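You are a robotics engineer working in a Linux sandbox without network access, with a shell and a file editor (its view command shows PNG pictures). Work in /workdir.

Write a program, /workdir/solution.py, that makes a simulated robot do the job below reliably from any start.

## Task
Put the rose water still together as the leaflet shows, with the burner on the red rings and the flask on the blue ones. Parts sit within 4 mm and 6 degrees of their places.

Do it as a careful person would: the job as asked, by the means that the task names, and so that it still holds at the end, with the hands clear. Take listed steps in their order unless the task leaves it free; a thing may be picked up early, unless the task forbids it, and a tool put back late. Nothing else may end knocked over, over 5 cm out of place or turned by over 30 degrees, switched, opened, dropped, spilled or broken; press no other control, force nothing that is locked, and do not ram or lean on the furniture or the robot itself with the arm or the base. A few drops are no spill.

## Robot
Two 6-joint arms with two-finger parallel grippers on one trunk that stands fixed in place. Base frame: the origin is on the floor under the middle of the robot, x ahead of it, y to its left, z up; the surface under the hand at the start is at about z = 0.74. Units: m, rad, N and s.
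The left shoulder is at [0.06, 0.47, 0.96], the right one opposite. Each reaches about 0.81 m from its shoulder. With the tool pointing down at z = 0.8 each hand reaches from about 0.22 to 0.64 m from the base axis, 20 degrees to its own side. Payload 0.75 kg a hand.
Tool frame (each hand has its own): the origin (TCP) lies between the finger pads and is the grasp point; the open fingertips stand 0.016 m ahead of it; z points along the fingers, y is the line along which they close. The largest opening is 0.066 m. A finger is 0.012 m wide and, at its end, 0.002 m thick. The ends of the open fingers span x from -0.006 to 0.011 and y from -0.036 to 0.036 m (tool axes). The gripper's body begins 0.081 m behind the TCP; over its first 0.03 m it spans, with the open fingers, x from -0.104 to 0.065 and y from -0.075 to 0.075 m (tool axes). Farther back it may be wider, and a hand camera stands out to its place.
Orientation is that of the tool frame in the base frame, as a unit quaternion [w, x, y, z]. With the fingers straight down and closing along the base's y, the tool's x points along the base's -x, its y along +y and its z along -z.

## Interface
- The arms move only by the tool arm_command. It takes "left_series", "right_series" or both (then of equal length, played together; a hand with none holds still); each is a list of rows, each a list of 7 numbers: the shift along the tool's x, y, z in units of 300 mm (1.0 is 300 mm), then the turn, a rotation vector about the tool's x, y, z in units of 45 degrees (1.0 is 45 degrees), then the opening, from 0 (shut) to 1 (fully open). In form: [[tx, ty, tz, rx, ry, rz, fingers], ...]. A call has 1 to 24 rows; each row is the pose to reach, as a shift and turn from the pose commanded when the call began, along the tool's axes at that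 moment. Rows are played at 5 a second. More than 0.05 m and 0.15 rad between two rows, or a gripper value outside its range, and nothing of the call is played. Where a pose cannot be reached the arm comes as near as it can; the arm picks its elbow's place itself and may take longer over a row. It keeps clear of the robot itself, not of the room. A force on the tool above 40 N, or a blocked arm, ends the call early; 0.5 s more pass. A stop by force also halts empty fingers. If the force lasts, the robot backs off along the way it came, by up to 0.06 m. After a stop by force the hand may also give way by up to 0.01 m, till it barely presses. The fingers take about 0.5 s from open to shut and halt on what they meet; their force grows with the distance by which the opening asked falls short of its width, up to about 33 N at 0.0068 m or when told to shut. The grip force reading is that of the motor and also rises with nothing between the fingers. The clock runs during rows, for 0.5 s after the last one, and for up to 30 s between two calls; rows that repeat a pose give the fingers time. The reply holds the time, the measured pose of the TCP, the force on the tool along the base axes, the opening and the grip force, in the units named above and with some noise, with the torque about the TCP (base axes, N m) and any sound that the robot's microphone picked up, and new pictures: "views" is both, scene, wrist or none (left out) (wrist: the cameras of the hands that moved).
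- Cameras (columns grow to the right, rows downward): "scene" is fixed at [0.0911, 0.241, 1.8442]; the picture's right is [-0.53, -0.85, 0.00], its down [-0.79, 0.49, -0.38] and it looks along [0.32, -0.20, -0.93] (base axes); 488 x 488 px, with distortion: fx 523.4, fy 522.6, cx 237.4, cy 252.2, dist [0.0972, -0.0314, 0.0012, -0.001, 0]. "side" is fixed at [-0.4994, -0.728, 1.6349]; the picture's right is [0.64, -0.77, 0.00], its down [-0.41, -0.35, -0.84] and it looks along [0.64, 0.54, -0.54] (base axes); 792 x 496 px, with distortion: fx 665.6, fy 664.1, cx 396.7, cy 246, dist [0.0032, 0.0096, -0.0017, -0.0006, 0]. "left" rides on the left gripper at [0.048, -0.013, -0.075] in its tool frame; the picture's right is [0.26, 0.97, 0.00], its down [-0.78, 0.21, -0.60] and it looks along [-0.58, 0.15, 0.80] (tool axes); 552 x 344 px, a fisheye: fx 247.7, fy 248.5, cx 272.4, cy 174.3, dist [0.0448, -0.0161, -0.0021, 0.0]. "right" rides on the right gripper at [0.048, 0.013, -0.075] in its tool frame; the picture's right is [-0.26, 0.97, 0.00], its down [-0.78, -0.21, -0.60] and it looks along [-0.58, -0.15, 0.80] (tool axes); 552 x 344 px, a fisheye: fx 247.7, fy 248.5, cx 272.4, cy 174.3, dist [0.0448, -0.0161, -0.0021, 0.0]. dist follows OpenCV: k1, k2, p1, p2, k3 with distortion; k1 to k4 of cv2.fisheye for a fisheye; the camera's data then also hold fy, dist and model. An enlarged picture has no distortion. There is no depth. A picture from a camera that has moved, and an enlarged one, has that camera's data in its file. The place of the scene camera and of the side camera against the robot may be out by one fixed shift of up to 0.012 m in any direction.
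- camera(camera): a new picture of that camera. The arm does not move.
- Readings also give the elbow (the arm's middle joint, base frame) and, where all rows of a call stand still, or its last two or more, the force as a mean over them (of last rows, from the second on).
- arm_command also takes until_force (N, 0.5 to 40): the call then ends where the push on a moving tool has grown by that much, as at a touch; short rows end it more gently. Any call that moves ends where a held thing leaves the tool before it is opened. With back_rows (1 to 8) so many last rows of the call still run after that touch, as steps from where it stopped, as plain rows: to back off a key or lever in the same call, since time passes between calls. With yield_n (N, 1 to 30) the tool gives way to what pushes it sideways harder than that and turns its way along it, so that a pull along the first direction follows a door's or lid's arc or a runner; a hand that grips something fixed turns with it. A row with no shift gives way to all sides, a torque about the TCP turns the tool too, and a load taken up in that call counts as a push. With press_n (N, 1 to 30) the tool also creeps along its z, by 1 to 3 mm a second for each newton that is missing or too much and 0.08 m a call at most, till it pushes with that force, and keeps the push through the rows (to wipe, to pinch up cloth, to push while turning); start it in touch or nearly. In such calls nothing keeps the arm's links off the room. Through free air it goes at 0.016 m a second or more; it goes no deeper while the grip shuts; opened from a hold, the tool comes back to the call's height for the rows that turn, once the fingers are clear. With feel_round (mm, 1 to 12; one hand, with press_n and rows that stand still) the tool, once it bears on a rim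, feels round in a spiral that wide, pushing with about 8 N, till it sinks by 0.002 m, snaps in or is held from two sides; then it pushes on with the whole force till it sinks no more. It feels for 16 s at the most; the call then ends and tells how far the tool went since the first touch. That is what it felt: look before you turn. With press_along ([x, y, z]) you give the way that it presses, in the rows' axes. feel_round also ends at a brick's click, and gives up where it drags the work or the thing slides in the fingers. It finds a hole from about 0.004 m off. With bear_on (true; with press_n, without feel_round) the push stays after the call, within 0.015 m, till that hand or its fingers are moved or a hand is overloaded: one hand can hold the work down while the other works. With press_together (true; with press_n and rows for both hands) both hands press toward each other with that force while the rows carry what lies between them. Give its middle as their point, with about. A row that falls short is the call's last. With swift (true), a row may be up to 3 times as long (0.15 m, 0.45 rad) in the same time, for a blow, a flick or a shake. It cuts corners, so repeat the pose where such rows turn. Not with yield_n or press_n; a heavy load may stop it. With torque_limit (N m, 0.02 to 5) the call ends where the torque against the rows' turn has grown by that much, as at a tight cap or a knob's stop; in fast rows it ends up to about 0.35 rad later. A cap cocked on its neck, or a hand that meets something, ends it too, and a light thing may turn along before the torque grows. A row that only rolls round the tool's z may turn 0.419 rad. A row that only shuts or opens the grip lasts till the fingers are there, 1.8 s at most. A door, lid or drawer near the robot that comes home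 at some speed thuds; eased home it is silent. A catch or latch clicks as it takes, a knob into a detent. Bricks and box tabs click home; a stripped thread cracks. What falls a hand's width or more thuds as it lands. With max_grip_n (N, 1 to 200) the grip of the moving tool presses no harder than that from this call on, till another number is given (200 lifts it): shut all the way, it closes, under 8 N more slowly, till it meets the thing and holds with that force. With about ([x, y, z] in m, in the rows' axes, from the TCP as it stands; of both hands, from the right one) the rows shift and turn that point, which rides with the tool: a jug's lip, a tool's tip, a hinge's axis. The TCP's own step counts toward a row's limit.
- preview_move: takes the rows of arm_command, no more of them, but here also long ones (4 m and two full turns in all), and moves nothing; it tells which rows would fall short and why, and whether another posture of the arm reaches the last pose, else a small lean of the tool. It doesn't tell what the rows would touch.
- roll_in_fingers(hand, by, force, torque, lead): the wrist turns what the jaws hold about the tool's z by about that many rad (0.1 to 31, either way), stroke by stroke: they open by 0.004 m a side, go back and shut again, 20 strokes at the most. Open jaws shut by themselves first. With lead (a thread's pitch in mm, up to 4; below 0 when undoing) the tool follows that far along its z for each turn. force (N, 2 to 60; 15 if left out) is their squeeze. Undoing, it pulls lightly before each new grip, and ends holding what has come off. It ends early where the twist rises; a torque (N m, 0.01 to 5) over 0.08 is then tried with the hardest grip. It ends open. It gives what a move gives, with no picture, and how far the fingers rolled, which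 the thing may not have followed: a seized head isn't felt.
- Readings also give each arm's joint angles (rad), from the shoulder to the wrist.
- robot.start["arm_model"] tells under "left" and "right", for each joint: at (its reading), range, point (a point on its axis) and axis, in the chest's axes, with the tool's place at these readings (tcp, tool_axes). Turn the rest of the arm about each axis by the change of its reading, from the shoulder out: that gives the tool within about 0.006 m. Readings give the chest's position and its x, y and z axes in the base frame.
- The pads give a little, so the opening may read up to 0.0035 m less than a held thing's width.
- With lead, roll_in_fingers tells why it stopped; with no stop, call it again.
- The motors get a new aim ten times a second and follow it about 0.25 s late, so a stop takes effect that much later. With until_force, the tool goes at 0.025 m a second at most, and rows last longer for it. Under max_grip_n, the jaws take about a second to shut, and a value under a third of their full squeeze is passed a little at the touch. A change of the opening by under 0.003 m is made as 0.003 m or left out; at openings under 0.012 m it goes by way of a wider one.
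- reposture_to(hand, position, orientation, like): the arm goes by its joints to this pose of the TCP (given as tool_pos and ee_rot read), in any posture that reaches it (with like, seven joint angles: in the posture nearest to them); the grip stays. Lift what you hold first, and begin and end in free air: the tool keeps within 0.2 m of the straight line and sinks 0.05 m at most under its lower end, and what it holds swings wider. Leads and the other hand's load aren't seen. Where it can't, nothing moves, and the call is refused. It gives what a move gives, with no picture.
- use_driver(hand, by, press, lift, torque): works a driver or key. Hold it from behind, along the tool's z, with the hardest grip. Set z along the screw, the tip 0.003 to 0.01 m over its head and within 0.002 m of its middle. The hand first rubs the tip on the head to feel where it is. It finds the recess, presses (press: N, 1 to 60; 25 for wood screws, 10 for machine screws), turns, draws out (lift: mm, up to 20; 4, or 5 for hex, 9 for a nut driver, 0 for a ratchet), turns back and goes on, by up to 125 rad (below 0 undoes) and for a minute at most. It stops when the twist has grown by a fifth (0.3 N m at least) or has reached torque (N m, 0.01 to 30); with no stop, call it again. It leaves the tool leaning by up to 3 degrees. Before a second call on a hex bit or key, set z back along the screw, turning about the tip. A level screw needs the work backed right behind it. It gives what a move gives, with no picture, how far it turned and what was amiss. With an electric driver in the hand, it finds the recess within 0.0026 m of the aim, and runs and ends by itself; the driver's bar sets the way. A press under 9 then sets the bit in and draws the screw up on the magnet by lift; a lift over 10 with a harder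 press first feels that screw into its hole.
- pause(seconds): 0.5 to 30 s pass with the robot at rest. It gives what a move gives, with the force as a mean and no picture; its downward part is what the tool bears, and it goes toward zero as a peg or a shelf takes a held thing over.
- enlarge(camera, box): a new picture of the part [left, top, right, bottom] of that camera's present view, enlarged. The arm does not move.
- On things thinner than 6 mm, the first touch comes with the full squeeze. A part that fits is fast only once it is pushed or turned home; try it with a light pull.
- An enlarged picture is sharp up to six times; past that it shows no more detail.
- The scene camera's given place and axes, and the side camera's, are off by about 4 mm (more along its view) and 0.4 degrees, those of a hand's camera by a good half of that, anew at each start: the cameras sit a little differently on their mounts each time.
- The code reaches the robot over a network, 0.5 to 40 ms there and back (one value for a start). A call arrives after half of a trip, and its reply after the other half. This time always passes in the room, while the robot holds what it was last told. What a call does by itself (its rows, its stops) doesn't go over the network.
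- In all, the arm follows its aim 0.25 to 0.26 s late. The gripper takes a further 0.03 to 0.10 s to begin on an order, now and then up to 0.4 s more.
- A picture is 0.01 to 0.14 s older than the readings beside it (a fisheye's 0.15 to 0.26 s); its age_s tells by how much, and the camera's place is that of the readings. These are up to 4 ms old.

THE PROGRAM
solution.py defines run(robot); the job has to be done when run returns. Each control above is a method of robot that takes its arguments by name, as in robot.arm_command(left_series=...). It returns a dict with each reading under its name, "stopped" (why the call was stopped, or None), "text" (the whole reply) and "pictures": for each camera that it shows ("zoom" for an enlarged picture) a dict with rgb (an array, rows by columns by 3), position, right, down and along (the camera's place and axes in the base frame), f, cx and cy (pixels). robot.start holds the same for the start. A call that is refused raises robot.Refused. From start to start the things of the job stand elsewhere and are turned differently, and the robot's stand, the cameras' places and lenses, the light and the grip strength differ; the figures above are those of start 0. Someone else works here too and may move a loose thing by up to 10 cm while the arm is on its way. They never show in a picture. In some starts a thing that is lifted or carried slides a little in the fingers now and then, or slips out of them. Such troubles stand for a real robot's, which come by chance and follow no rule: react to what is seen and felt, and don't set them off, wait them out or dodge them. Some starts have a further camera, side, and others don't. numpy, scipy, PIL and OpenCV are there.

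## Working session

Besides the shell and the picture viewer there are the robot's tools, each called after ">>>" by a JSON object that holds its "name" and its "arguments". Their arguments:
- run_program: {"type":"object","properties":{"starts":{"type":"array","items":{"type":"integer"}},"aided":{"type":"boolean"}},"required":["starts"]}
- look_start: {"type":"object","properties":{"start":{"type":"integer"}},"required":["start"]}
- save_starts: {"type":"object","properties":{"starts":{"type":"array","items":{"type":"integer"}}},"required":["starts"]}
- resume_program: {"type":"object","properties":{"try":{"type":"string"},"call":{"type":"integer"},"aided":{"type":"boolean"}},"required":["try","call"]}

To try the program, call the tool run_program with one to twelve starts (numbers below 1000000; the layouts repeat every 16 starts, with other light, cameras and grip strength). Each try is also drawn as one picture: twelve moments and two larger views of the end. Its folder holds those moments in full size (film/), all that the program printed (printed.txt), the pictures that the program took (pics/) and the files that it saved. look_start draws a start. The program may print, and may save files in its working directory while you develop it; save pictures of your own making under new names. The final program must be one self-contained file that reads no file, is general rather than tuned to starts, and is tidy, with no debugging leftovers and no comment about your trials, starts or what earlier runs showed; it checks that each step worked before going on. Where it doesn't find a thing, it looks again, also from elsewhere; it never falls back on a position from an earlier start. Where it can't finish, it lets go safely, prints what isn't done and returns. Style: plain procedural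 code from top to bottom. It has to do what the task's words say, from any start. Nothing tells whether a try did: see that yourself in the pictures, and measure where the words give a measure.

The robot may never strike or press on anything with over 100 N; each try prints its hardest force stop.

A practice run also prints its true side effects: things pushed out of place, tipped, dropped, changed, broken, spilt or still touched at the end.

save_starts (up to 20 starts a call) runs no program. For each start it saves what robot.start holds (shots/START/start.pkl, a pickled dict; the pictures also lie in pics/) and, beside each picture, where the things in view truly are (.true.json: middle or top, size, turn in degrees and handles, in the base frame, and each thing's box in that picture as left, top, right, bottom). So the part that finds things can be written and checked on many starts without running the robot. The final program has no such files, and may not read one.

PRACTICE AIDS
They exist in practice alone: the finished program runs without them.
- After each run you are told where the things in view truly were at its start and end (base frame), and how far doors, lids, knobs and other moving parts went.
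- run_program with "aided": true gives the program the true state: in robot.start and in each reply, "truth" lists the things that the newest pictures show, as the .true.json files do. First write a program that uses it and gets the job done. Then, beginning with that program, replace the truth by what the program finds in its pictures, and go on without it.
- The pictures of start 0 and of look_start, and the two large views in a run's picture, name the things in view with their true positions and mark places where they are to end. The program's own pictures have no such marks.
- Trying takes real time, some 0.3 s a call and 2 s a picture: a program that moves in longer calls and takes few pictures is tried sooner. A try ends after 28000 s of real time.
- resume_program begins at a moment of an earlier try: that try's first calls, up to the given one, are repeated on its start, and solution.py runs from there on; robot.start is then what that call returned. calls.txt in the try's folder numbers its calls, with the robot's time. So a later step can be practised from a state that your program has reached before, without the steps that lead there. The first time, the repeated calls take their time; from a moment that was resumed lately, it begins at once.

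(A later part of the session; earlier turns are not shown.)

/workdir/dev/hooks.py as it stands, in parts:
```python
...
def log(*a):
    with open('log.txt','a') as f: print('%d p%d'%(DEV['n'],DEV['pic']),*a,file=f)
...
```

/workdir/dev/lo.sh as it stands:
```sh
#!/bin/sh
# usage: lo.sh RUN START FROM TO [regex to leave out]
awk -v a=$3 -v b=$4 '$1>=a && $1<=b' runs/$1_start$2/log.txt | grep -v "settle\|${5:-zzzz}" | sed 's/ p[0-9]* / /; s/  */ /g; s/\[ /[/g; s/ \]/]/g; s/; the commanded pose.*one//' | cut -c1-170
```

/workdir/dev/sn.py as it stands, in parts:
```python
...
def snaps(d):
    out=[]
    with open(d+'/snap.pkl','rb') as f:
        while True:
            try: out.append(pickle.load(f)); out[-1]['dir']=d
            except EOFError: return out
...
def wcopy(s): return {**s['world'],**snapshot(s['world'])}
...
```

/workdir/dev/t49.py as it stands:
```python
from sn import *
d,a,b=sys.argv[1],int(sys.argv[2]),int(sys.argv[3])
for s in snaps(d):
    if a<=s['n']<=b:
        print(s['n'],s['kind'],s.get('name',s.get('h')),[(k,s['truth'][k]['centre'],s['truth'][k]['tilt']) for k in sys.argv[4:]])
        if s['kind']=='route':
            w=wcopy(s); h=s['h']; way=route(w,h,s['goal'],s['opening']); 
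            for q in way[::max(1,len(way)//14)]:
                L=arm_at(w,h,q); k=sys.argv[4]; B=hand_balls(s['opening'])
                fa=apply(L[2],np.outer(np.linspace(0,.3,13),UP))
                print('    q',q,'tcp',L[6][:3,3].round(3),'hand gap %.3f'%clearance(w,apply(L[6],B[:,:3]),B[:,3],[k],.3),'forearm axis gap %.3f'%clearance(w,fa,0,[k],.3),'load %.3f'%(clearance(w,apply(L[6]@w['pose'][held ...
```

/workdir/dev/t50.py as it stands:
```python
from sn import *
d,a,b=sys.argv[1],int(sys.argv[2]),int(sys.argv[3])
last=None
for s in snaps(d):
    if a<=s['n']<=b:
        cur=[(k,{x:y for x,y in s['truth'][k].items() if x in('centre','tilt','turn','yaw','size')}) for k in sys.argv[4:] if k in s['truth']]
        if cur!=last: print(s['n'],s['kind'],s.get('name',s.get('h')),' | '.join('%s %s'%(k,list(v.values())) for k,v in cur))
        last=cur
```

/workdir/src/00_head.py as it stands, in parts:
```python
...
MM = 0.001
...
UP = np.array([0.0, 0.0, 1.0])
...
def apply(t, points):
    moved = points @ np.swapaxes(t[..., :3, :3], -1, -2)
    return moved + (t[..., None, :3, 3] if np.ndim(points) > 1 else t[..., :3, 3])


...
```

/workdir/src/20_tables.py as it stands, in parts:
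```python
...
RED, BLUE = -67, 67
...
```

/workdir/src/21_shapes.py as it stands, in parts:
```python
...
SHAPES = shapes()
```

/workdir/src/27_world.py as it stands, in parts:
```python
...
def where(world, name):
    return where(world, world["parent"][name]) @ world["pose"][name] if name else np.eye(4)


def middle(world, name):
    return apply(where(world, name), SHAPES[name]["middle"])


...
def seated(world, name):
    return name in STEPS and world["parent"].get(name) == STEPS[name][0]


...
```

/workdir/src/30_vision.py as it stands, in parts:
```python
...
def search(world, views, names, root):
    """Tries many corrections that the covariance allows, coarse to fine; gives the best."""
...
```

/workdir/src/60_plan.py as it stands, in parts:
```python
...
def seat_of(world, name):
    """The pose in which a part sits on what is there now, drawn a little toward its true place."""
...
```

```bash
cd /workdir && grep -n "thud" runs/029_start145/log.txt | head; sed -n 377p runs/031_start186/calls.txt; python dev/t50.py runs/029_start145 250 520 boiler column basket dome | cut -c1-330 | tail -12
```

```text
335:337 p164 TEXT ['heard: thud']
377 509.5 s enlarge
250 confirm dome boiler [[0.437, 0.121, 0.847], [0.098, 0.098, 0.064], 89.0, 0] | column [[0.437, 0.122, 0.897], [0.055, 0.055, 0.053], 98.0, 0] | basket [[0.436, 0.122, 0.909], [0.049, 0.049, 0.054], -108.0, 0] | dome [[0.436, 0.122, 0.943], [0.058, 0.058, 0.058], -126.0, 0]
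255 confirm dome boiler [[0.437, 0.121, 0.847], [0.098, 0.098, 0.064], 89.0, 0] | column [[0.437, 0.122, 0.896], [0.055, 0.055, 0.053], 98.0, 0] | basket [[0.436, 0.122, 0.909], [0.049, 0.049, 0.054], -108.0, 0] | dome [[0.436, 0.122, 0.943], [0.058, 0.058, 0.058], -126.0, 0]
336 confirm funnel boiler [[0.438, 0.122, 0.847], [0.098, 0.098, 0.064], 88.0, 0] | column [[0.436, 0.122, 0.899], [0.055, 0.055, 0.053], 100.0, 67] | basket [[0.416, 0.119, 0.907], [0.049, 0.049, 0.054], -89.0, 67] | dome [[0.313, 0.089, 0.803], [0.058, 0.058, 0.058], -31.0, 124]
341 confirm funnel boiler [[0.439, 0.122, 0.847], [0.098, 0.098, 0.064], 88.0, 0] | column [[0.436, 0.122, 0.899], [0.055, 0.055, 0.053], 100.0, 67] | basket [[0.424, 0.12, 0.903], [0.049, 0.049, 0.054], -90.0, 67] | dome [[0.362, 0.107, 0.767], [0.058, 0.058, 0.058], -62.0, 96]
424 confirm dome boiler [[0.439, 0.122, 0.847], [0.098, 0.098, 0.064], 88.0, 0] | column [[0.436, 0.122, 0.899], [0.055, 0.055, 0.053], 100.0, 67] | basket [[0.424, 0.12, 0.903], [0.049, 0.049, 0.054], -90.0, 67] | dome [[0.364, 0.104, 0.797], [0.058, 0.058, 0.058], -61.0, 96]
429 confirm dome boiler [[0.439, 0.122, 0.847], [0.098, 0.098, 0.064], 88.0, 0] | column [[0.436, 0.122, 0.899], [0.055, 0.055, 0.053], 100.0, 67] | basket [[0.424, 0.12, 0.903], [0.049, 0.049, 0.054], -90.0, 67] | dome [[0.438, 0.127, 0.972], [0.058, 0.058, 0.058], 73.0, 1]
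434 confirm dome boiler [[0.439, 0.122, 0.847], [0.098, 0.098, 0.064], 88.0, 0] | column [[0.436, 0.122, 0.899], [0.055, 0.055, 0.053], 100.0, 67] | basket [[0.424, 0.12, 0.903], [0.049, 0.049, 0.054], -90.0, 67] | dome [[0.438, 0.126, 0.998], [0.058, 0.058, 0.058], 73.0, 1]
438 confirm dome boiler [[0.439, 0.122, 0.847], [0.098, 0.098, 0.064], 88.0, 0] | column [[0.436, 0.122, 0.899], [0.055, 0.055, 0.053], 100.0, 67] | basket [[0.424, 0.12, 0.903], [0.049, 0.049, 0.054], -90.0, 67] | dome [[0.424, 0.307, 0.799], [0.058, 0.058, 0.058], -13.0, 120]
444 confirm dome boiler [[0.439, 0.122, 0.847], [0.098, 0.098, 0.064], 88.0, 0] | column [[0.436, 0.122, 0.899], [0.055, 0.055, 0.053], 100.0, 67] | basket [[0.424, 0.12, 0.903], [0.049, 0.049, 0.054], -90.0, 67] | dome [[0.422, 0.303, 0.772], [0.058, 0.058, 0.058], -25.0, 120]
```

```bash
cd /workdir && cat dev/sn.py | head -50; python dev/t50.py runs/031_start186 330 490 basket | cut -c1-330 | tail -12; ls runs/031_start186/pics | sed -n 1,3p; grep "^47[0-9] \|^48[0-2] " runs/031_start186/log.txt | cut -c1-40
```

```text
from vz import *
import json
def snaps(d):
    out=[]
    with open(d+'/snap.pkl','rb') as f:
        while True:
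            try: out.append(pickle.load(f)); out[-1]['dir']=d
            except EOFError: return out
@functools.cache
def picfiles(d): return sorted([f for f in glob.glob(d+'/pics/*.png') if not os.path.basename(f).startswith('000_')],key=lambda f:int(os.path.basename(f).split('_')[0]))
def views_of(s):
    return [view_of({**v,'rgb':cv2.imread(picfiles(s['dir'])[v['pic']-1])[:,:,::-1]},v['eye'].split()[0]) for v in s['views']]
def wcopy(s): return {**s['world'],**snapshot(s['world'])}
def show(s,size=400,force=True):
    w=wcopy(s); V=views_of(s)
    if not confirm(w,V,s['name'],s['spreads'],s['beside'],s['pivot'],s.get('guesses',())) and force:
        loosen(w,s['name'],s['spreads'][0],s['pivot']); fit(w,V,[s['name'],*s['beside']])
    ims=[]
    for v in V:
        im=draw(w,v,[s['name'],*s['beside']],crop=False,size=size); cv2.putText(im,'%s %d %s %.2f'%(s['dir'][5:],s['n'],s['name'],match_of(w,[v],[s['name']])[0]),(3,14),0,.45,(0,255,255)); ims.append(im)
    return ims
if __name__=='__main__':
    ims=[]
    for a in sys.argv[3:]:
        r,st,ns=a.split(':'); S=snaps('runs/%03d_start%s'%(int(r),st))
        for n in ns.split(','): ims+=show([s for s in S if s['kind']=='confirm' and s['n']<=int(n)][-1],int(sys.argv[2]))
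    mont(ims,int(sys.argv[1]),out='v/a.png')
330 confirm basket basket [[0.519, 0.252, 0.805], [0.049, 0.049, 0.054], -92.0, 0]
333 confirm basket basket [[0.422, -0.031, 0.964], [0.049, 0.049, 0.054], -171.0, 1]
338 confirm basket basket [[0.42, -0.032, 0.953], [0.049, 0.049, 0.054], -172.0, 1]
345 confirm basket basket [[0.421, -0.031, 0.91], [0.049, 0.049, 0.054], -171.0, 1]
350 confirm basket basket [[0.42, -0.031, 0.909], [0.049, 0.049, 0.054], -171.0, 0]
482 confirm funnel basket [[0.434, -0.025, 0.904], [0.049, 0.049, 0.054], -133.0, 65]
000_left.json
000_left.png
000_right.json
470 p234    glide [-0.8 -1.3 -3.4] F [-1
472 p236   see funnel r0.57/95 l0.68/87 
473 p236    glide [ 0.5 -0.2  0. ] F [23
473 p236   settle 1 [-1.2 -1.9 -1.3] -> 
474 p236    glide [-0.2 -0.9 -0.8] F [5.
475 p236    glide [ 0.6 -0.1  1.8] F [0.
477 p238   see funnel r0.71/84 l0.71/76 
477 p238  open_hand right
478 p238 TEXT ['heard: thud']
480 p238    glide [-0.7 -1.5  0.2] F [19
482 p240   see funnel r0.70/93 l0.74/88 
482 p240 DONE funnel err [-17.5  -3.4  -
482 p240  free_hand left
```

```bash
cd /workdir && dev/lo.sh 029 145 300 345 | cut -c1-200; sed -n 322,338p runs/029_start145/calls.txt;  timeout 500 python dev/t49.py runs/029_start145 318 337 dome | cut -c1-150
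```

```text
300 see base l0.61/159 r0.67/263 d [-0.3 0.4 0.] [0. 0. 0.1] hands 0.6 0.2 err [-3.1 -5.6 -0.3] tilt 0/0
301 glide [-0.4 1.3 0.5] F [3.7, 8.6, -5.6]
303 see flask r0.56/90 l0.64/34 d [0.1 0. -0.1] [-0.1 0.7 0.1] hands 0.3 0.2 off [-0.7 1.9 12.3] 1.0 err [-3.3 -4.4 -0.6] tilt 1/0
304 glide [-0.4 0.3 -1.6] F [1.3, 1.7, 2.9]
305 glide [0.6 0.6 1.] F [-5.9, -11.6, 7.3]
307 see flask r0.66/72 l0.62/22 d [0.8 -0.2 -0.1] [0.1 1. -0.2] hands 0.1 0.2 off [-0.3 0.7 -0.7] 1.1 err [-3.9 -5.6 -0.7] tilt 1/0
307 open_hand right
310 glide [-0.2 0.3 -0.5] F [4.5, 9.4, -7.2]
312 see flask r0.68/76 l0.71/39 d [0. -0.3 0.] [-0. -1. 0.] hands 0.1 0.3 off [0.1 0.4 -0.7] 0.4 err [-3.7 -5.9 -0.6] tilt 0/0
312 DONE flask err [-3.7 -5.9 -0.6] tilt 0/0 lost real 832 cpu 107
312 PLAN funnel right w38 lean 8 at [328. -108. 757.] tilt 1
312 approach right funnel
315 around right [-0.5 -0.2 0.1 -2.7 4.5 1.9]
316 see funnel r0.93/109 d [-0.2 -0.1 0.4] [-0.4 -0.2 0.] hands 0.0 0.0 err [-3.3 -6.1 0.7] tilt 0/0
316 GRASP funnel right tilt 7 w 0.038 q [0.9 0.6 1.8 -0. 0.7 0.1]
317 glide [0.9 0.9 1.6] F [-4.0, -6.5, 2.8]
318 see funnel r0.91/107 d [0. -0.1 0.2] [-0. 0.1 -0.] hands 0.0 0.0 err [-3.1 -6.1 0.4] tilt 0/0
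319 glide [0.1 0.7 -0.2] F [-7.0, -7.5, 3.9]
321 width 36.4 of 38 33.1
321 lift right funnel
322 glide [0.7 0.9 0.9] F [0.8, 1.3, -5.9]
323 see funnel r0.84/101 d [0. 0.3 -0.4] [-0.1 0.1 0.] hands 0.0 0.4 err [-2.9 -5.8 0.] tilt 0/0
323 insert right funnel
326 see funnel r0.83/101 l0.63/52 d [0.1 -0.1 -0.1] [0.3 0. -0.] hands 0.6 1.0 off [0.7 0.5 24.6] 0.3 err [-2.6 -5.7 -0.8] tilt 0/0
328 see flask l0.67/39 r0.73/76 d [-0. -0.1 0.] [0. 0. -0.] hands 0.1 0.3 off [-0.3 0.1 -0.4] 1.0 err [-3.3 -6.5 -0.4] tilt 1/0
329 glide [0.5 0.1 -2.1] F [3.2, 4.0, 4.3]
331 see funnel r0.80/101 l0.62/52 d [0. 0. -0.1] [0. 0. -0.] hands 0.1 0.1 off [0.3 0.1 16.7] 0.2 err [-2.8 -6.2 -0.8] tilt 0/0
332 glide [-0.2 0.1 -0.3] F [15.5, 17.7, -2.3]
333 glide [-0.2 0.1 -1.1] F [2.3, 4.1, 4.1]
334 glide [0.9 0.8 1.1] F [8.5, 10.4, 10.9]
336 see funnel r0.82/101 l0.69/36 d [0.3 0.1 -0.2] [-0.2 0.7 0.] hands 0.1 0.1 off [0.2 0.8 0.1] 0.4 err [-2.6 -5.4 -0.4] tilt 0/0
336 open_hand right
337 TEXT ['heard: thud']
339 glide [-0.3 0.7 1.9] F [5.9, 6.8, -3.5]
341 see funnel r0.89/109 l0.64/69 d [-0.2 0. 0.1] [0.4 -0.2 -0.] hands 0.5 0.8 off [0. 0.9 0.1] 0.4 err [-2.8 -5.4 -0.3] tilt 0/0
341 DONE funnel err [-2.8 -5.4 -0.3] tilt 0/0 lost real 879 cpu 111
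341 free_hand left
342 free_hand right
343 SURVEY lost set()
343 park left
345 park right
322 439.6 s arm_command
323 439.6 s enlarge
324 442.8 s arm_command
325 442.8 s enlarge
326 442.9 s enlarge
327 443.2 s enlarge
328 443.2 s enlarge
329 445.0 s arm_command
330 445.0 s enlarge
331 445.0 s enlarge
332 446.8 s arm_command
333 448.5 s arm_command
334 450.2 s arm_command
335 450.3 s enlarge
336 450.3 s enlarge
337 452.5 s arm_command
338 453.6 s arm_command
318 confirm funnel [('dome', [0.436, 0.122, 0.943], 0)]
323 confirm funnel [('dome', [0.436, 0.122, 0.943], 0)]
323 route right [('dome', [0.436, 0.122, 0.943], 0)]
    q [ 0.94  0.5   1.74 -0.01  0.76  0.11] tcp [ 0.33 -0.11  0.81] hand gap 0.111 forearm axis gap 0.251 load 0.232
    q [ 0.94  0.5   1.74 -0.01  0.76  0.11] tcp [ 0.33 -0.11  0.81] hand gap 0.111 forearm axis gap 0.251 load 0.232
    q [ 0.94  0.5   1.74 -0.01  0.76  0.11] tcp [ 0.33 -0.11  0.81] hand gap 0.111 forearm axis gap 0.251 load 0.232
    q [ 0.94  0.51  1.7  -0.01  0.79  0.1 ] tcp [ 0.34 -0.1   0.82] hand gap 0.104 forearm axis gap 0.244 load 0.224
    q [ 0.93  0.53  1.65 -0.01  0.81  0.09] tcp [ 0.34 -0.09  0.82] hand gap 0.097 forearm axis gap 0.238 load 0.216
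    q [ 0.93  0.54  1.61 -0.01  0.84  0.07] tcp [ 0.35 -0.09  0.82] hand gap 0.091 forearm axis gap 0.232 load 0.208
    q [ 0.92  0.56  1.57 -0.    0.86  0.06] tcp [ 0.35 -0.08  0.83] hand gap 0.085 forearm axis gap 0.227 load 0.200
    q [ 0.92  0.57  1.53 -0.    0.89  0.05] tcp [ 0.36 -0.08  0.83] hand gap 0.079 forearm axis gap 0.222 load 0.192
    q [ 0.92  0.59  1.49 -0.    0.92  0.04] tcp [ 0.37 -0.07  0.83] hand gap 0.075 forearm axis gap 0.218 load 0.185
    q [0.91 0.6  1.45 0.   0.94 0.02] tcp [ 0.37 -0.07  0.84] hand gap 0.070 forearm axis gap 0.214 load 0.178
    q [0.91 0.62 1.41 0.   0.97 0.01] tcp [ 0.38 -0.07  0.84] hand gap 0.066 forearm axis gap 0.210 load 0.171
    q [ 0.9   0.63  1.37  0.01  0.99 -0.  ] tcp [ 0.38 -0.06  0.84] hand gap 0.063 forearm axis gap 0.207 load 0.164
    q [ 0.9   0.65  1.33  0.01  1.02 -0.01] tcp [ 0.39 -0.06  0.85] hand gap 0.060 forearm axis gap 0.205 load 0.158
    q [ 0.89  0.66  1.28  0.01  1.04 -0.03] tcp [ 0.4  -0.06  0.85] hand gap 0.058 forearm axis gap 0.203 load 0.152
    q [ 0.89  0.68  1.24  0.01  1.07 -0.04] tcp [ 0.4  -0.05  0.85] hand gap 0.057 forearm axis gap 0.201 load 0.147
    q [ 0.89  0.69  1.2   0.01  1.09 -0.05] tcp [ 0.41 -0.05  0.86] hand gap 0.057 forearm axis gap 0.200 load 0.141
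    q [ 0.88  0.71  1.16  0.01  1.12 -0.06] tcp [ 0.41 -0.04  0.86] hand gap 0.056 forearm axis gap 0.198 load 0.136
    q [ 0.88  0.71  1.16  0.01  1.12 -0.06] tcp [ 0.41 -0.04  0.86] hand gap 0.056 forearm axis gap 0.198 load 0.136
    q [ 0.88  0.75  1.09  0.01  1.15 -0.06] tcp [ 0.42 -0.04  0.86] hand gap 0.051 forearm axis gap 0.190 load 0.129
    q [ 0.88  0.79  1.01  0.01  1.19 -0.06] tcp [ 0.42 -0.03  0.86] hand gap 0.047 forearm axis gap 0.182 load 0.121
    q [ 0.88  0.84  0.92  0.01  1.23 -0.06] tcp [ 0.43 -0.02  0.86] hand gap 0.043 forearm axis gap 0.175 load 0.114
    q [ 0.88  0.89  0.82  0.01  1.28 -0.06] tcp [ 0.44 -0.01  0.86] hand gap 0.040 forearm axis gap 0.168 load 0.108
326 confirm funnel [('dome', [0.436, 0.122, 0.943], 0)]
328 confirm flask [('dome', [0.436, 0.122, 0.943], 0)]
331 confirm funnel [('dome', [0.436, 0.122, 0.943], 0)]
336 confirm funnel [('dome', [0.313, 0.089, 0.803], 124)]
```

```bash
cd /workdir && python dev/sn.py 4 400 31:186:472,477,482 29:145:333,336 && echo ok
```

```text
ok
```

```bash
cd /workdir
grep -n "DONE coil\|PLAN pipe\|TROUBLE" runs/031_start174/log.txt | head; dev/lo.sh 031 174 $(grep "DONE coil" runs/031_start174/log.txt | head -1 | cut -d' ' -f1 | awk '{print $1-12, $1+70}') | cut -c1-200
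```

```text
61:73 p57 TROUBLE in lose the base is not seen where it should be
487:508 p259 DONE coil err [5.2 1.3 0.6] tilt 1/0 lost  real 1336 cpu 201
488:508 p259  PLAN pipe  right w10 lean 46  at [ 550. -219.  799.] tilt 1
575:604 p305 TROUBLE in advance the pipe does not go in
582:608 p306 TROUBLE in set_down the pipe cannot be put down as it is held
589:612 p307 TROUBLE in set_down the pipe cannot be put down as it is held
596:616 p308 TROUBLE in set_down the pipe cannot be put down as it is held
600:618 p308 TROUBLE in glide the right hand cannot reach
602:618 p308 TROUBLE in set_down the pipe cannot be put down as it is held
606:620 p308 TROUBLE in glide the right hand cannot reach
497 see coil r0.49/138 l0.51/100 d [-0.3 -0.1 0.1] [0.2 -0.3 0.5] hands 0.6 1.0 off [-1.2 -0.4 19.7] 0.6 err [3.9 -0.9 0.] tilt 1/1
498 glide [-0.6 -1.3 -3.6] F [-7.1, -17.4, -3.7]
499 glide [-1.1 -0.1 -0.7] F [-1.1, -2.3, -5.1]
500 glide [-0.8 0. -3.5] F [2.3, 4.8, 2.6]
501 glide [-0.1 1.8 2.3] F [2.3, 7.2, 9.4]
503 see coil r0.46/126 l0.50/60 d [-0.8 -0.3 0.3] [2.5 -0.4 3.8] hands 0.3 0.2 off [1.4 3.7 1.1] 0.7 err [5.2 0.7 0.5] tilt 1/2
503 open_hand right
506 glide [-0.2 -0.2 -0.5] F [8.8, 18.5, 0.1]
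508 see coil r0.44/128 l0.49/71 d [-1. -0.4 0.1] [0.4 -0.6 -0.5] hands 0.5 0.7 off [0.6 3.3 1.4] 1.3 err [5.2 1.3 0.6] tilt 1/0
508 DONE coil err [5.2 1.3 0.6] tilt 1/0 lost real 1336 cpu 201
508 PLAN pipe right w10 lean 46 at [550. -219. 799.] tilt 1
508 approach right pipe
511 around right [-0.4 0.5 -1.1 -0.2 3.9 -2.9]
512 see pipe r0.84/125 d [-0.2 -0.1 0.5] [-0.1 0.4 0.1] hands 0.0 0.0 err [6.2 1.1 2.7] tilt 1/0
512 GRASP pipe right tilt 46 w 0.01 q [0.2 0.9 1.1 0.8 1.4 -1.7]
513 glide [0.4 -0.6 -0.7] F [-12.7, -3.8, 1.9]
514 see pipe r0.84/110 d [-0. -0. -0.2] [-0. 0. -0.] hands 0.0 0.0 err [6.2 1.1 2.5] tilt 1/0
515 glide [-0.6 -0.6 -1.7] F [-1.2, -1.3, 3.1]
516 glide [0.3 -0.2 -1.3] F [-19.1, -3.5, 2.4]
518 width 8.7 of 10 32.9
518 lift right pipe
519 glide [-0.5 -0.7 -3.5] F [-1.6, 0.0, -7.9]
520 see pipe r0.85/65 d [0.1 -0.4 0.1] [0.1 -0.8 -0.6] hands 0.0 0.0 err [6.5 1.2 1.6] tilt 0/0
520 insert right pipe
524 see pipe r0.61/68 l0.73/214 d [-0.4 -0.4 0.6] [0.7 0.3 -0.2] hands 1.6 1.1 off [-1.1 -0.9 23.2] 1.0 err [3.3 -0.2 2.] tilt 1/1
526 see dome l0.75/92 r0.73/52 d [0.2 -0.2 -0.1] [-0. 0.2 0.] hands 0.3 0.4 off [-1.1 -0.1 -0.] 0.5 err [3.1 0.1 0.4] tilt 0/0
527 see bucket l0.71/141 d [-0.1 0. 0.1] [0.1 0.1 0.] hands 0.6 0.0 err [3.5 0. -0.1] tilt 0/0
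528 glide [-1.1 1. -4.2] F [10.4, 29.7, 4.2]
530 see pipe r0.63/66 l0.73/214 d [0.3 0.1 0.1] [-0.4 -0. 0.1] hands 2.7 0.3 off [-1.5 1.2 11.5] 0.5 err [3.3 0.3 1.9] tilt 1/1
531 glide [0.4 0.5 -0.7] F [-7.9, -25.5, -6.5]
532 glide [0.1 0.4 6.8] F [8.8, 27.9, 7.4]
534 see pipe r0.65/65 l0.75/213 d [0.5 -0. -0.3] [0. 0.7 0.2] hands 1.1 0.1 off [-1.1 1.8 10.4] 1.4 err [2.7 -0.1 1.8] tilt 1/1
535 glide [-0.6 -0.2 -2.9] F [-7.9, -25.2, -7.0]
537 see pipe r0.62/66 l0.72/214 d [0.1 -0.2 0.2] [0.6 -0.1 -0.3] hands 0.8 0.2 off [-1.6 -0.7 12.7] 0.9 err [3.3 -0.4 1.1] tilt 1/1
538 glide [-0.1 0.4 -1.3] F [9.1, 28.8, 3.4]
539 glide [-0.6 -0.2 6.2] F [8.4, 25.3, 4.2]
541 see pipe r0.65/65 l0.74/214 d [0.4 -0.1 -0.4] [0.1 1. -0.1] hands 0.5 0.2 off [-1.5 1. 10.1] 1.2 err [2.4 0.7 1.4] tilt 1/1
542 glide [-1.9 0.9 -2.] F [-7.5, -25.1, -5.7]
544 see pipe r0.64/66 l0.73/213 d [0.1 -0.1 -0.1] [0.3 -0. -0.2] hands 0.3 0.0 off [-2.8 0.7 13.6] 0.5 err [3. 0.1 1.] tilt 1/1
545 glide [-1.4 1.1 0.4] F [5.7, 21.1, 1.5]
546 glide [-1.7 1.1 -0.6] F [7.6, 27.5, 3.2]
547 glide [-0.5 0.4 -0.3] F [5.2, 16.0, 0.1]
548 glide [-0.6 -0.1 6.6] F [7.3, 20.7, 3.8]
550 see pipe r0.65/67 l0.73/214 d [0.1 -0.2 -0.1] [0.4 0.5 -0.2] hands 0.4 0.2 off [-0.9 1.1 10.4] 1.0 err [2.7 0.3 1.8] tilt 1/1
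551 glide [-1.3 0.5 -2.] F [-7.7, -25.6, -7.1]
553 see pipe r0.65/66 l0.73/215 d [0.3 -0.1 -0.1] [0.3 0.7 -0.1] hands 0.4 0.2 off [-2.5 0.5 13.5] 0.9 err [2.4 0.4 0.8] tilt 1/1
554 glide [-1.1 0.4 -1.1] F [10.0, 29.0, 4.5]
555 glide [-1.6 0.2 -1.1] F [4.7, 14.0, -0.6]
556 glide [-0.9 0.4 0.2] F [-3.6, -5.7, -0.2]
557 glide [-0.1 -0.2 -1.8] F [-6.8, -25.1, -6.0]
558 glide [-0.4 -0.3 6.1] F [8.3, 25.9, 5.2]
560 see pipe r0.62/65 l0.74/214 d [0.5 -0.3 0.] [0.4 1. -0.3] hands 0.1 0.2 off [-1.6 0.3 9.8] 1.0 err [2.5 0.2 1.2] tilt 1/1
561 glide [-1.3 0.3 -3.4] F [-7.2, -26.0, -6.0]
561 insert right pipe
563 see pipe r0.62/68 l0.74/215 d [-0.1 -0.4 -0.1] [0.7 -0.1 -0.3] hands 0.2 0.3 off [-2. -0.3 20.6] 0.9 err [2.8 0.1 0.8] tilt 1/1
565 see dome l0.71/91 r0.67/51 d [0. 0.2 0.3] [-0.3 0. -0.] hands 0.8 0.2 off [-0.9 0.3 0.1] 0.8 err [4. 0.5 0.4] tilt 1/0
566 see bucket l0.69/140 d [-0.1 0.3 0.3] [0.2 0.2 -0.] hands 2.0 0.0 err [3.1 -0.5 -0.3] tilt 1/0
567 glide [-1.8 1.3 -3.3] F [8.6, 27.8, 2.8]
569 see pipe r0.65/67 l0.73/213 d [0. 0.1 -0.5] [-0.2 0.1 -0.1] hands 0.6 0.1 off [-3.1 1.2 12.5] 0.6 err [2.5 -0.6 2.2] tilt 1/1
570 glide [-1.4 -0.3 -0.9] F [-7.5, -24.1, -5.0]
571 glide [-1.2 -0.2 -1.1] F [-6.0, -17.7, -2.8]
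572 glide [-0.6 0.7 -1.] F [-7.9, -25.6, -5.5]
573 glide [-1.2 1.1 -0.8] F [9.3, 27.7, 3.2]
574 glide [-1.2 0.9 3.8] F [-5.2, -17.2, -3.5]
575 glide [-0.6 0.7 6.7] F [7.5, 25.2, 4.8]
577 see pipe r0.61/67 l0.73/213 d [-0. -0.2 -0.3] [0.5 0.4 -0.2] hands 0.7 0.2 off [-1.3 1.9 10.7] 0.8 err [2.3 0.2 1.3] tilt 1/1
578 glide [-0.1 0.3 -2.9] F [-7.1, -24.9, -5.8]
```

```bash
cd /workdir && cat > dev/t51.py <<'EOF'
import re,glob,sys,collections
T={'burner':5,'wick':12,'stove':5,'boiler':8,'column':9,'basket':41,'dome':9,'flask':5,'funnel':12,'tripod':5,'bucket':7,'coil':16,'pipe':9,'thermometer':16}
cnt=collections.defaultdict(list)
for r in sys.argv[1:]:
  for d in sorted(glob.glob('runs/%s_start*'%r)):
    cur=None
    for l in open(d+'/log.txt'):
        w=l.split()
        if len(w)>4 and w[2]=='insert':
            if not cur or cur[0]!=w[4]: cur=[w[4],[]]
        elif cur and len(w)>3 and w[2]=='see' and w[3]==cur[0] and ' off ' in l:
            o=[float(x) for x in re.search(r'off \[(.*?)\]',l).group(1).split()]
            cur[1].append(o)
        elif cur and len(w)>2 and w[2] in('open_hand','TROUBLE'):
            fails=[o for o in cur[1][2::2] if o[2]>2.5]
            cnt[cur[0]].append(len(fails))
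            if fails: print(d[5:],cur[0],fails,cur[1][-1],w[2])
            cur=None
for k,v in cnt.items(): print(k,len(v),collections.Counter(v))
EOF
python dev/t51.py 025 028 029 030 031 | cut -c1-220
```

```text
025_start3 pipe [[1.0, -0.5, 8.4], [1.7, -0.4, 8.9]] [1.0, -1.7, 0.0] open_hand
025_start7 burner [[0.6, -1.6, 2.7]] [0.6, 0.0, 0.9] open_hand
028_start117 wick [[1.3, -0.8, 9.1]] [0.5, -0.6, 0.3] open_hand
028_start130 tripod [[0.6, -0.1, 3.0]] [0.1, -0.4, -1.1] open_hand
028_start137 pipe [[-1.4, -0.5, 11.0], [-3.4, -1.3, 7.4], [-3.9, -1.3, 7.3]] [-0.0, -1.5, 1.1] open_hand
029_start130 wick [[1.9, -2.4, 10.2]] [0.4, -0.3, 0.1] open_hand
029_start134 pipe [[-2.6, 1.6, 8.2], [-2.6, 1.7, 8.3]] [-0.2, 0.6, 0.3] open_hand
030_start149 pipe [[0.1, -1.6, 11.7], [0.4, -1.9, 12.2], [1.0, -0.2, 12.5], [0.1, 0.1, 12.5]] [0.4, -0.2, 23.8] TROUBLE
030_start153 pipe [[-1.7, -1.3, 10.6], [-3.5, -2.1, 7.5], [-3.5, -1.3, 7.3], [-4.3, -2.5, 7.2], [-0.9, -1.9, 12.5], [-1.9, -1.5, 14.4], [-3.3, -1.1, 12.5], [-1.6, -1.4, 13.9]] [-2.8, -3.5, 8.2] TROUBLE
030_start153 pipe [[-0.5, -0.6, 10.7], [0.6, -0.3, 11.0], [0.4, -0.3, 11.2], [-0.4, 0.3, 10.7], [-0.6, 0.4, 12.5], [-0.9, 0.9, 13.1]] [0.2, -0.6, 0.6] open_hand
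030_start154 boiler [[-1.1, 0.3, 2.6], [-1.4, 0.3, 2.9]] [-0.0, -1.0, 0.6] open_hand
030_start155 tripod [[-0.3, 1.2, 2.7]] [0.1, 0.3, -0.5] open_hand
031_start174 pipe [[-1.1, 1.8, 10.4], [-1.5, 1.0, 10.1], [-0.9, 1.1, 10.4], [-1.6, 0.3, 9.8], [-3.1, 1.2, 12.5], [-0.7, 0.5, 12.7], [-1.2, 1.2, 11.7], [-1.4, -0.7, 11.7]] [-0.7, 0.3, 9.8] TROUBLE
burner 52 Counter({0: 51, 1: 1})
wick 49 Counter({0: 47, 1: 2})
stove 49 Counter({0: 49})
boiler 50 Counter({0: 49, 2: 1})
column 50 Counter({0: 50})
basket 49 Counter({0: 49})
dome 56 Counter({0: 56})
flask 50 Counter({0: 50})
funnel 49 Counter({0: 49})
tripod 49 Counter({0: 47, 1: 2})
bucket 48 Counter({0: 48})
coil 48 Counter({0: 48})
pipe 51 Counter({0: 44, 2: 2, 8: 2, 3: 1, 4: 1, 6: 1})
thermometer 45 Counter({0: 45})
```

```bash
cd /workdir && cat > dev/t52.py <<'EOF'
from sn import *
np.set_printoptions(precision=1,suppress=True,linewidth=250)
for d in sys.argv[1:]:
  print(d); k=0
  for s in snaps('runs/'+d):
    w=wcopy(s); T=s['truth']
    if s['kind']=='confirm' and s['name']=='pipe' and len(s['views'])>1 and seated(w,'coil') and seated(w,'dome') and 'pipe' in w['pose']:
        k+=1
        if k>14: break
        D=np.array(T['dome']['centre']); E=middle(w,'dome'); p=where(w,'pipe')
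        top=lambda n:apply(where(w,n),SHAPES[n]['hull'][:,2].max()*UP)
        print(s['n'],'h %.0f'%((p[2,3]-seat_of(w,'pipe')[2,3])*1e3),'TRUE rel dome: bucket',((T['bucket']['centre']-D)*1e3)[:2],'coil',((T['coil']['centre']-D)*1e3)[:2],T['coil']['tilt'],'pipe',(T['pipe']['centre']-D)*1e3,T['pipe']['yaw'],T['pipe']['tilt'],
          '| EST bucket',((middle(w,'bucket')-E)*1e3)[:2],'coiltop',((top('coil')-E)*1e3)[:2],'dometop',((top('dome')-E)*1e3)[:2],'pegs',((apply(p,np.array([RED,0,37])*MM)-E)*1e3)[:2],((apply(p,np.array([BLUE,0,0])*MM)-E)*1e3)[:2])
EOF
python dev/t52.py 031_start174 030_start153 030_start149 028_start137 029_start134 | sed 's/  */ /g; s/\[ /[/g; s/ \]/]/g; s/\. / /g; s/\.\]/]/g'
```

```text
031_start174
524 h 22 TRUE rel dome: bucket [-134 9] coil [-135 10] 0 pipe [-68 6 48] 175.0 1 | EST bucket [-133 9] coiltop [-133.7 10.7] dometop [-0.3 -0.1] pegs [-2.2 1.4] [-136.1 11.9]
530 h 11 TRUE rel dome: bucket [-134 9] coil [-135 10] 0 pipe [-69 8 36] 174.0 1 | EST bucket [-133.2 9] coiltop [-134.3 13.5] dometop [-0.2 0.1] pegs [-2 1.5] [-135.6 14.4]
534 h 10 TRUE rel dome: bucket [-134 9] coil [-135 10] 1 pipe [-68 9 35] 174.0 1 | EST bucket [-133.5 8.9] coiltop [-134.6 14.3] dometop [-0.2 0.1] pegs [-0.8 1.7] [-134.2 16.1]
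537 h 13 TRUE rel dome: bucket [-134 9] coil [-135 10] 0 pipe [-69 8 38] 173.0 1 | EST bucket [-133.6 8.9] coiltop [-135.1 14.9] dometop [-0.2 0.1] pegs [-2.2 0.4] [-135.7 15.1]
541 h 10 TRUE rel dome: bucket [-133 9] coil [-134 10] 0 pipe [-67 8 35] 173.0 1 | EST bucket [-133.5 8.9] coiltop [-134.8 15.5] dometop [-0.2 0.1] pegs [-1.3 0.6] [-134.4 17]
544 h 14 TRUE rel dome: bucket [-133 9] coil [-134 10] 0 pipe [-69 9 39] 173.0 1 | EST bucket [-133.5 9] coiltop [-135.1 15.9] dometop [-0.2 0.1] pegs [-3.2 1.8] [-136.7 16.7]
550 h 10 TRUE rel dome: bucket [-133 9] coil [-134 10] 0 pipe [-67 9 35] 172.0 1 | EST bucket [-133.4 9.1] coiltop [-134.8 16.4] dometop [-0.3 0.2] pegs [-1.7 1.1] [-134.7 18.5]
553 h 13 TRUE rel dome: bucket [-133 9] coil [-134 10] 0 pipe [-68 9 39] 173.0 1 | EST bucket [-133.5 9] coiltop [-135.2 16.5] dometop [-0.3 0.1] pegs [-2.6 1.4] [-135.8 17]
560 h 10 TRUE rel dome: bucket [-133 9] coil [-134 10] 0 pipe [-67 9 35] 173.0 1 | EST bucket [-133.5 9] coiltop [-134.9 16.7] dometop [-0.3 0.2] pegs [-1.4 1.2] [-134.3 17.6]
563 h 20 TRUE rel dome: bucket [-133 9] coil [-134 10] 0 pipe [-68 9 46] 173.0 1 | EST bucket [-133.4 8.6] coiltop [-134.8 16.9] dometop [-0.3 0.1] pegs [-2.7 0.9] [-136 17.2]
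569 h 12 TRUE rel dome: bucket [-133 9] coil [-134 10] 0 pipe [-69 11 37] 173.0 1 | EST bucket [-133.3 7.9] coiltop [-135 16.5] dometop [-0.4 0.1] pegs [-3.3 2.2] [-136.7 17.8]
577 h 10 TRUE rel dome: bucket [-134 9] coil [-135 10] 0 pipe [-68 11 36] 172.0 1 | EST bucket [-133.4 8.2] coiltop [-134.9 17] dometop [-0.3 0.1] pegs [-2 2.2] [-134.9 19.6]
580 h 13 TRUE rel dome: bucket [-134 9] coil [-135 10] 0 pipe [-68 10 38] 172.0 1 | EST bucket [-133.6 8.3] coiltop [-134.8 17.5] dometop [-0.3 0] pegs [-1.4 0.6] [-134.4 18.4]
588 h 7 TRUE rel dome: bucket [-133 8] coil [-135 7] 3 pipe [-67 8 31] 173.0 5 | EST bucket [-133.5 8.2] coiltop [-134.9 17.5] dometop [-0.3 0.1] pegs [0.6 0.6] [-132.2 18.7]
030_start153
444 h 22 TRUE rel dome: bucket [-127 -44] coil [-127 -44] 0 pipe [-61 -24 46] -161.0 0 | EST bucket [-126.4 -43.5] coiltop [-126.5 -44.7] dometop [0 0.6] pegs [2.2 -1.3] [-124.3 -46.2]
450 h 13 TRUE rel dome: bucket [-127 -44] coil [-127 -44] 0 pipe [-63 -20 37] -163.0 0 | EST bucket [-126.9 -44.1] coiltop [-127 -39.1] dometop [-0.1 0.4] pegs [0.7 -0.2] [-127.4 -40.5]
454 h 10 TRUE rel dome: bucket [-127 -44] coil [-128 -44] 1 pipe [-64 -20 35] -163.0 2 | EST bucket [-127.2 -44.2] coiltop [-127.2 -39.2] dometop [-0 0.4] pegs [-0 0.1] [-128.1 -39]
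457 h 15 TRUE rel dome: bucket [-127 -44] coil [-127 -44] 0 pipe [-65 -20 39] -163.0 1 | EST bucket [-127.4 -44.4] coiltop [-128.5 -38.5] dometop [0 0.4] pegs [-0.7 -0.5] [-129.2 -39.3]
463 h 7 TRUE rel dome: bucket [-126 -44] coil [-127 -45] 2 pipe [-64 -20 31] -162.0 5 | EST bucket [-127 -44.1] coiltop [-127.4 -38.4] dometop [0.1 0.4] pegs [2.2 0.6] [-125.9 -37.3]
466 h 14 TRUE rel dome: bucket [-126 -44] coil [-126 -44] 0 pipe [-65 -20 38] -162.0 0 | EST bucket [-127 -44] coiltop [-128.1 -38.9] dometop [0.1 0.5] pegs [-0.7 -0.1] [-129 -39.9]
471 h 7 TRUE rel dome: bucket [-126 -45] coil [-127 -45] 1 pipe [-63 -19 31] -162.0 5 | EST bucket [-126.8 -43.5] coiltop [-126.9 -38] dometop [0.1 0.5] pegs [3.8 2.9] [-124.2 -34.8]
474 h 14 TRUE rel dome: bucket [-127 -45] coil [-127 -45] 0 pipe [-64 -20 38] -163.0 1 | EST bucket [-126.6 -44.2] coiltop [-127.5 -38.1] dometop [0.2 0.6] pegs [0.1 0.6] [-128.4 -38.6]
479 h 7 TRUE rel dome: bucket [-126 -44] coil [-126 -44] 0 pipe [-64 -19 31] -162.0 5 | EST bucket [-127.3 -44.7] coiltop [-127.7 -38] dometop [0.2 0.5] pegs [2.7 1.6] [-125.4 -36.1]
482 h 24 TRUE rel dome: bucket [-126 -44] coil [-126 -44] 0 pipe [-63 -18 47] -163.0 1 | EST bucket [-126.6 -44.3] coiltop [-126.2 -37.3] dometop [0.1 0.6] pegs [0.3 1.6] [-128.2 -36.8]
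488 h 12 TRUE rel dome: bucket [-126 -44] coil [-126 -44] 0 pipe [-64 -19 37] -164.0 0 | EST bucket [-126.6 -43.8] coiltop [-126.9 -36.2] dometop [-0 0.5] pegs [0.3 -0.3] [-128.8 -37.4]
492 h 9 TRUE rel dome: bucket [-126 -45] coil [-127 -46] 1 pipe [-65 -18 33] -164.0 3 | EST bucket [-126.6 -43.8] coiltop [-126.9 -35.8] dometop [-0.1 0.6] pegs [1.1 2.2] [-127.7 -33.8]
495 h 15 TRUE rel dome: bucket [-126 -45] coil [-126 -45] 0 pipe [-65 -19 39] -164.0 2 | EST bucket [-126.4 -44.2] coiltop [-127.5 -35.5] dometop [-0.1 0.6] pegs [-0.6 1.2] [-129.6 -35.6]
500 h 8 TRUE rel dome: bucket [-125 -44] coil [-126 -45] 2 pipe [-65 -18 31] -164.0 5 | EST bucket [-126.2 -44.1] coiltop [-126.8 -35.2] dometop [-0.1 0.6] pegs [0.4 1.2] [-128.8 -34.3]
030_start149
439 h 20 TRUE rel dome: bucket [-11 -134] coil [-11 -134] 0 pipe [-5 -73 43] -95.0 2 | EST bucket [-10.8 -132.3] coiltop [-10 -131.6] dometop [0.1 -0.2] pegs [-0.3 -3.3] [-11.8 -136.4]
445 h 15 TRUE rel dome: bucket [-11 -134] coil [-11 -134] 0 pipe [-7 -63 39] -96.0 0 | EST bucket [-11.8 -132.8] coiltop [-12.8 -128.4] dometop [-0.2 0.2] pegs [-0.2 3.1] [-13.2 -130.3]
449 h 11 TRUE rel dome: bucket [-11 -134] coil [-11 -134] 0 pipe [-7 -63 36] -96.0 1 | EST bucket [-12.1 -132.5] coiltop [-13.5 -126.8] dometop [-0.2 0.2] pegs [0.5 3.3] [-13.3 -129.8]
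452 h 12 TRUE rel dome: bucket [-11 -134] coil [-11 -134] 0 pipe [-7 -63 36] -96.0 1 | EST bucket [-12 -132.4] coiltop [-13.9 -125.8] dometop [-0.2 0.3] pegs [-0 2.9] [-14.3 -130.7]
456 h 12 TRUE rel dome: bucket [-10 -135] coil [-10 -135] 0 pipe [-6 -63 36] -96.0 0 | EST bucket [-11.9 -132.4] coiltop [-14.2 -124.8] dometop [-0.2 0.2] pegs [0.3 3.8] [-14.2 -129.2]
459 h 16 TRUE rel dome: bucket [-10 -135] coil [-10 -135] 0 pipe [-8 -62 40] -97.0 0 | EST bucket [-11.9 -132.2] coiltop [-14.6 -123.3] dometop [-0.1 0.2] pegs [-0.3 5.1] [-16.4 -127.9]
464 h 12 TRUE rel dome: bucket [-10 -135] coil [-10 -134] 1 pipe [-6 -61 37] -97.0 1 | EST bucket [-12 -132] coiltop [-14.9 -122.3] dometop [-0.1 0.2] pegs [2.2 6.3] [-13.1 -126.3]
467 h 14 TRUE rel dome: bucket [-10 -135] coil [-10 -135] 0 pipe [-7 -62 38] -97.0 0 | EST bucket [-11.8 -132.3] coiltop [-14.9 -121.5] dometop [-0.2 0.2] pegs [-0.3 5.2] [-16.4 -128]
471 h 12 TRUE rel dome: bucket [-11 -135] coil [-11 -134] 1 pipe [-7 -60 37] -97.0 1 | EST bucket [-11.8 -132.3] coiltop [-15.2 -121.2] dometop [-0.2 0.2] pegs [2.9 7.2] [-13 -125.1]
474 h 24 TRUE rel dome: bucket [-10 -135] coil [-10 -135] 0 pipe [-6 -60 48] -97.0 0 | EST bucket [-12.1 -132.7] coiltop [-15.3 -121.1] dometop [-0.1 0.3] pegs [0.5 5.7] [-15.7 -127.5]
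537 h 19 TRUE rel dome: bucket [-10 -135] coil [-10 -135] 0 pipe [0 -70 44] -92.0 2 | EST bucket [-9.8 -134] coiltop [-9 -132.7] dometop [-0 0.2] pegs [1.2 -2.5] [-7.3 -136.4]
543 h 12 TRUE rel dome: bucket [-10 -135] coil [-10 -135] 0 pipe [-5 -67 36] -94.0 0 | EST bucket [-11.5 -134.3] coiltop [-10.9 -133.1] dometop [0 0.2] pegs [-0.3 0.3] [-11.2 -133.5]
548 h 0 TRUE rel dome: bucket [-10 -135] coil [-10 -134] 0 pipe [-5 -67 25] -95.0 0 | EST bucket [-11.7 -134] coiltop [-11 -132.7] dometop [0 0.3] pegs [0.1 0.2] [-11.4 -133.5]
553 h 1 TRUE rel dome: bucket [-10 -135] coil [-10 -134] 0 pipe [-5 -67 24] -95.0 0 | EST bucket [-12 -133.7] coiltop [-11.5 -131.7] dometop [-0 0.3] pegs [0.1 0.1] [-11.1 -133.6]
028_start137
431 h 21 TRUE rel dome: bucket [-130 -44] coil [-130 -43] 0 pipe [-67 -22 45] -161.0 0 | EST bucket [-128.5 -42.4] coiltop [-127.7 -43.1] dometop [-0 0.5] pegs [-2.3 0.9] [-129.4 -42.4]
437 h 17 TRUE rel dome: bucket [-130 -44] coil [-130 -43] 0 pipe [-66 -21 41] -163.0 1 | EST bucket [-129.9 -43.5] coiltop [-129.9 -38.5] dometop [0 0.2] pegs [-2 -1.2] [-130.5 -39.6]
441 h 11 TRUE rel dome: bucket [-130 -44] coil [-130 -43] 0 pipe [-65 -20 35] -163.0 1 | EST bucket [-129.8 -44.1] coiltop [-129.7 -38.9] dometop [0 0.3] pegs [-0.2 0.7] [-128.5 -37.2]
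444 h 14 TRUE rel dome: bucket [-130 -44] coil [-130 -43] 0 pipe [-65 -20 39] -163.0 1 | EST bucket [-129.8 -44.1] coiltop [-129.9 -38.1] dometop [0.1 0.3] pegs [-1.3 -0.1] [-130.1 -38.2]
449 h 7 TRUE rel dome: bucket [-129 -44] coil [-130 -44] 2 pipe [-64 -19 31] -163.0 5 | EST bucket [-129.7 -44.2] coiltop [-130 -37.8] dometop [0.1 0.3] pegs [2.9 1.8] [-125.4 -34.5]
452 h 17 TRUE rel dome: bucket [-129 -44] coil [-129 -44] 0 pipe [-64 -19 40] -163.0 0 | EST bucket [-129.1 -44.1] coiltop [-129.1 -37.3] dometop [0 0.4] pegs [-0.3 0.5] [-129.1 -37.5]
458 h 7 TRUE rel dome: bucket [-127 -44] coil [-127 -44] 0 pipe [-64 -19 31] -163.0 5 | EST bucket [-129.1 -44.2] coiltop [-129.6 -37.7] dometop [0 0.5] pegs [1.7 0.9] [-126.5 -35.8]
461 h 16 TRUE rel dome: bucket [-128 -44] coil [-128 -44] 0 pipe [-64 -20 39] -163.0 0 | EST bucket [-127.9 -43.9] coiltop [-128.3 -37.4] dometop [0.1 0.5] pegs [-0.5 -0] [-129.2 -38.2]
466 h 1 TRUE rel dome: bucket [-128 -43] coil [-128 -41] 2 pipe [-64 -19 25] -163.0 2 | EST bucket [-128.3 -43.4] coiltop [-128.8 -36.9] dometop [0.1 0.5] pegs [1.4 0.4] [-127.2 -36.3]
471 h 1 TRUE rel dome: bucket [-128 -43] coil [-128 -43] 0 pipe [-64 -21 24] -162.0 0 | EST bucket [-128.2 -43.1] coiltop [-128.3 -36.2] dometop [0.2 0.5] pegs [0.4 0.5] [-128.3 -38.5]
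509 h -0 TRUE rel dome: bucket [-128 -43] coil [-128 -43] 0 pipe [-64 -21 24] -162.0 0 | EST bucket [-127.8 -43.6] coiltop [-128 -39.5] dometop [-0.1 0.3] pegs [-0.4 -0.6] [-127.1 -44.1]
029_start134
470 h 21 TRUE rel dome: bucket [-133 15] coil [-132 16] 0 pipe [-68 7 46] 173.0 1 | EST bucket [-132.4 16.1] coiltop [-132 16.2] dometop [-0.2 0] pegs [-1 -0.3] [-134.3 15.9]
476 h 16 TRUE rel dome: bucket [-133 15] coil [-132 16] 0 pipe [-67 10 41] 171.0 1 | EST bucket [-132.2 17] coiltop [-131.9 22.7] dometop [0.1 -0.2] pegs [-0.9 -0.8] [-133.1 21.7]
480 h 8 TRUE rel dome: bucket [-132 15] coil [-132 16] 1 pipe [-66 11 33] 171.0 4 | EST bucket [-132.3 16.9] coiltop [-132.1 21.8] dometop [0.1 -0.1] pegs [1.4 0.4] [-130.6 23.1]
483 h 12 TRUE rel dome: bucket [-133 15] coil [-132 16] 0 pipe [-67 10 37] 171.0 1 | EST bucket [-132.2 16.6] coiltop [-132.9 21.2] dometop [0.1 -0.1] pegs [-0.8 0.3] [-133.3 21.7]
487 h 8 TRUE rel dome: bucket [-133 15] coil [-133 16] 1 pipe [-67 11 33] 172.0 4 | EST bucket [-132 16.3] coiltop [-132 20.5] dometop [0.1 -0.1] pegs [1.5 -0.4] [-130.5 21.7]
490 h 12 TRUE rel dome: bucket [-132 15] coil [-131 16] 0 pipe [-66 10 37] 172.0 1 | EST bucket [-132 16] coiltop [-132.6 19.4] dometop [0.1 -0.2] pegs [-0.9 0.1] [-133.5 19.8]
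495 h 0 TRUE rel dome: bucket [-133 15] coil [-133 16] 1 pipe [-67 9 25] 172.0 1 | EST bucket [-132 16] coiltop [-131.9 19] dometop [0.1 -0.2] pegs [0.4 0.6] [-132.3 19.5]
500 h 0 TRUE rel dome: bucket [-133 15] coil [-132 16] 0 pipe [-66 8 24] 173.0 0 | EST bucket [-131.9 16] coiltop [-131.9 19.3] dometop [0.2 -0.2] pegs [0.5 0.8] [-132.4 19.4]
519 h -0 TRUE rel dome: bucket [-133 15] coil [-132 16] 0 pipe [-66 8 24] 173.0 0 | EST bucket [-131.6 15.9] coiltop [-131.4 18.8] dometop [-0 -0.3] pegs [0.6 0.3] [-132.1 18.6]
539 h -0 TRUE rel dome: bucket [-133 15] coil [-132 16] 0 pipe [-66 8 24] 173.0 0 | EST bucket [-131.8 16.2] coiltop [-131.6 18.9] dometop [-0 -0.1] pegs [0.6 0] [-132 17.7]
```

```bash
cd /workdir && python dev/sn.py 2 700 31:174:524 29:134:470 && echo ok
```

```text
ok
```

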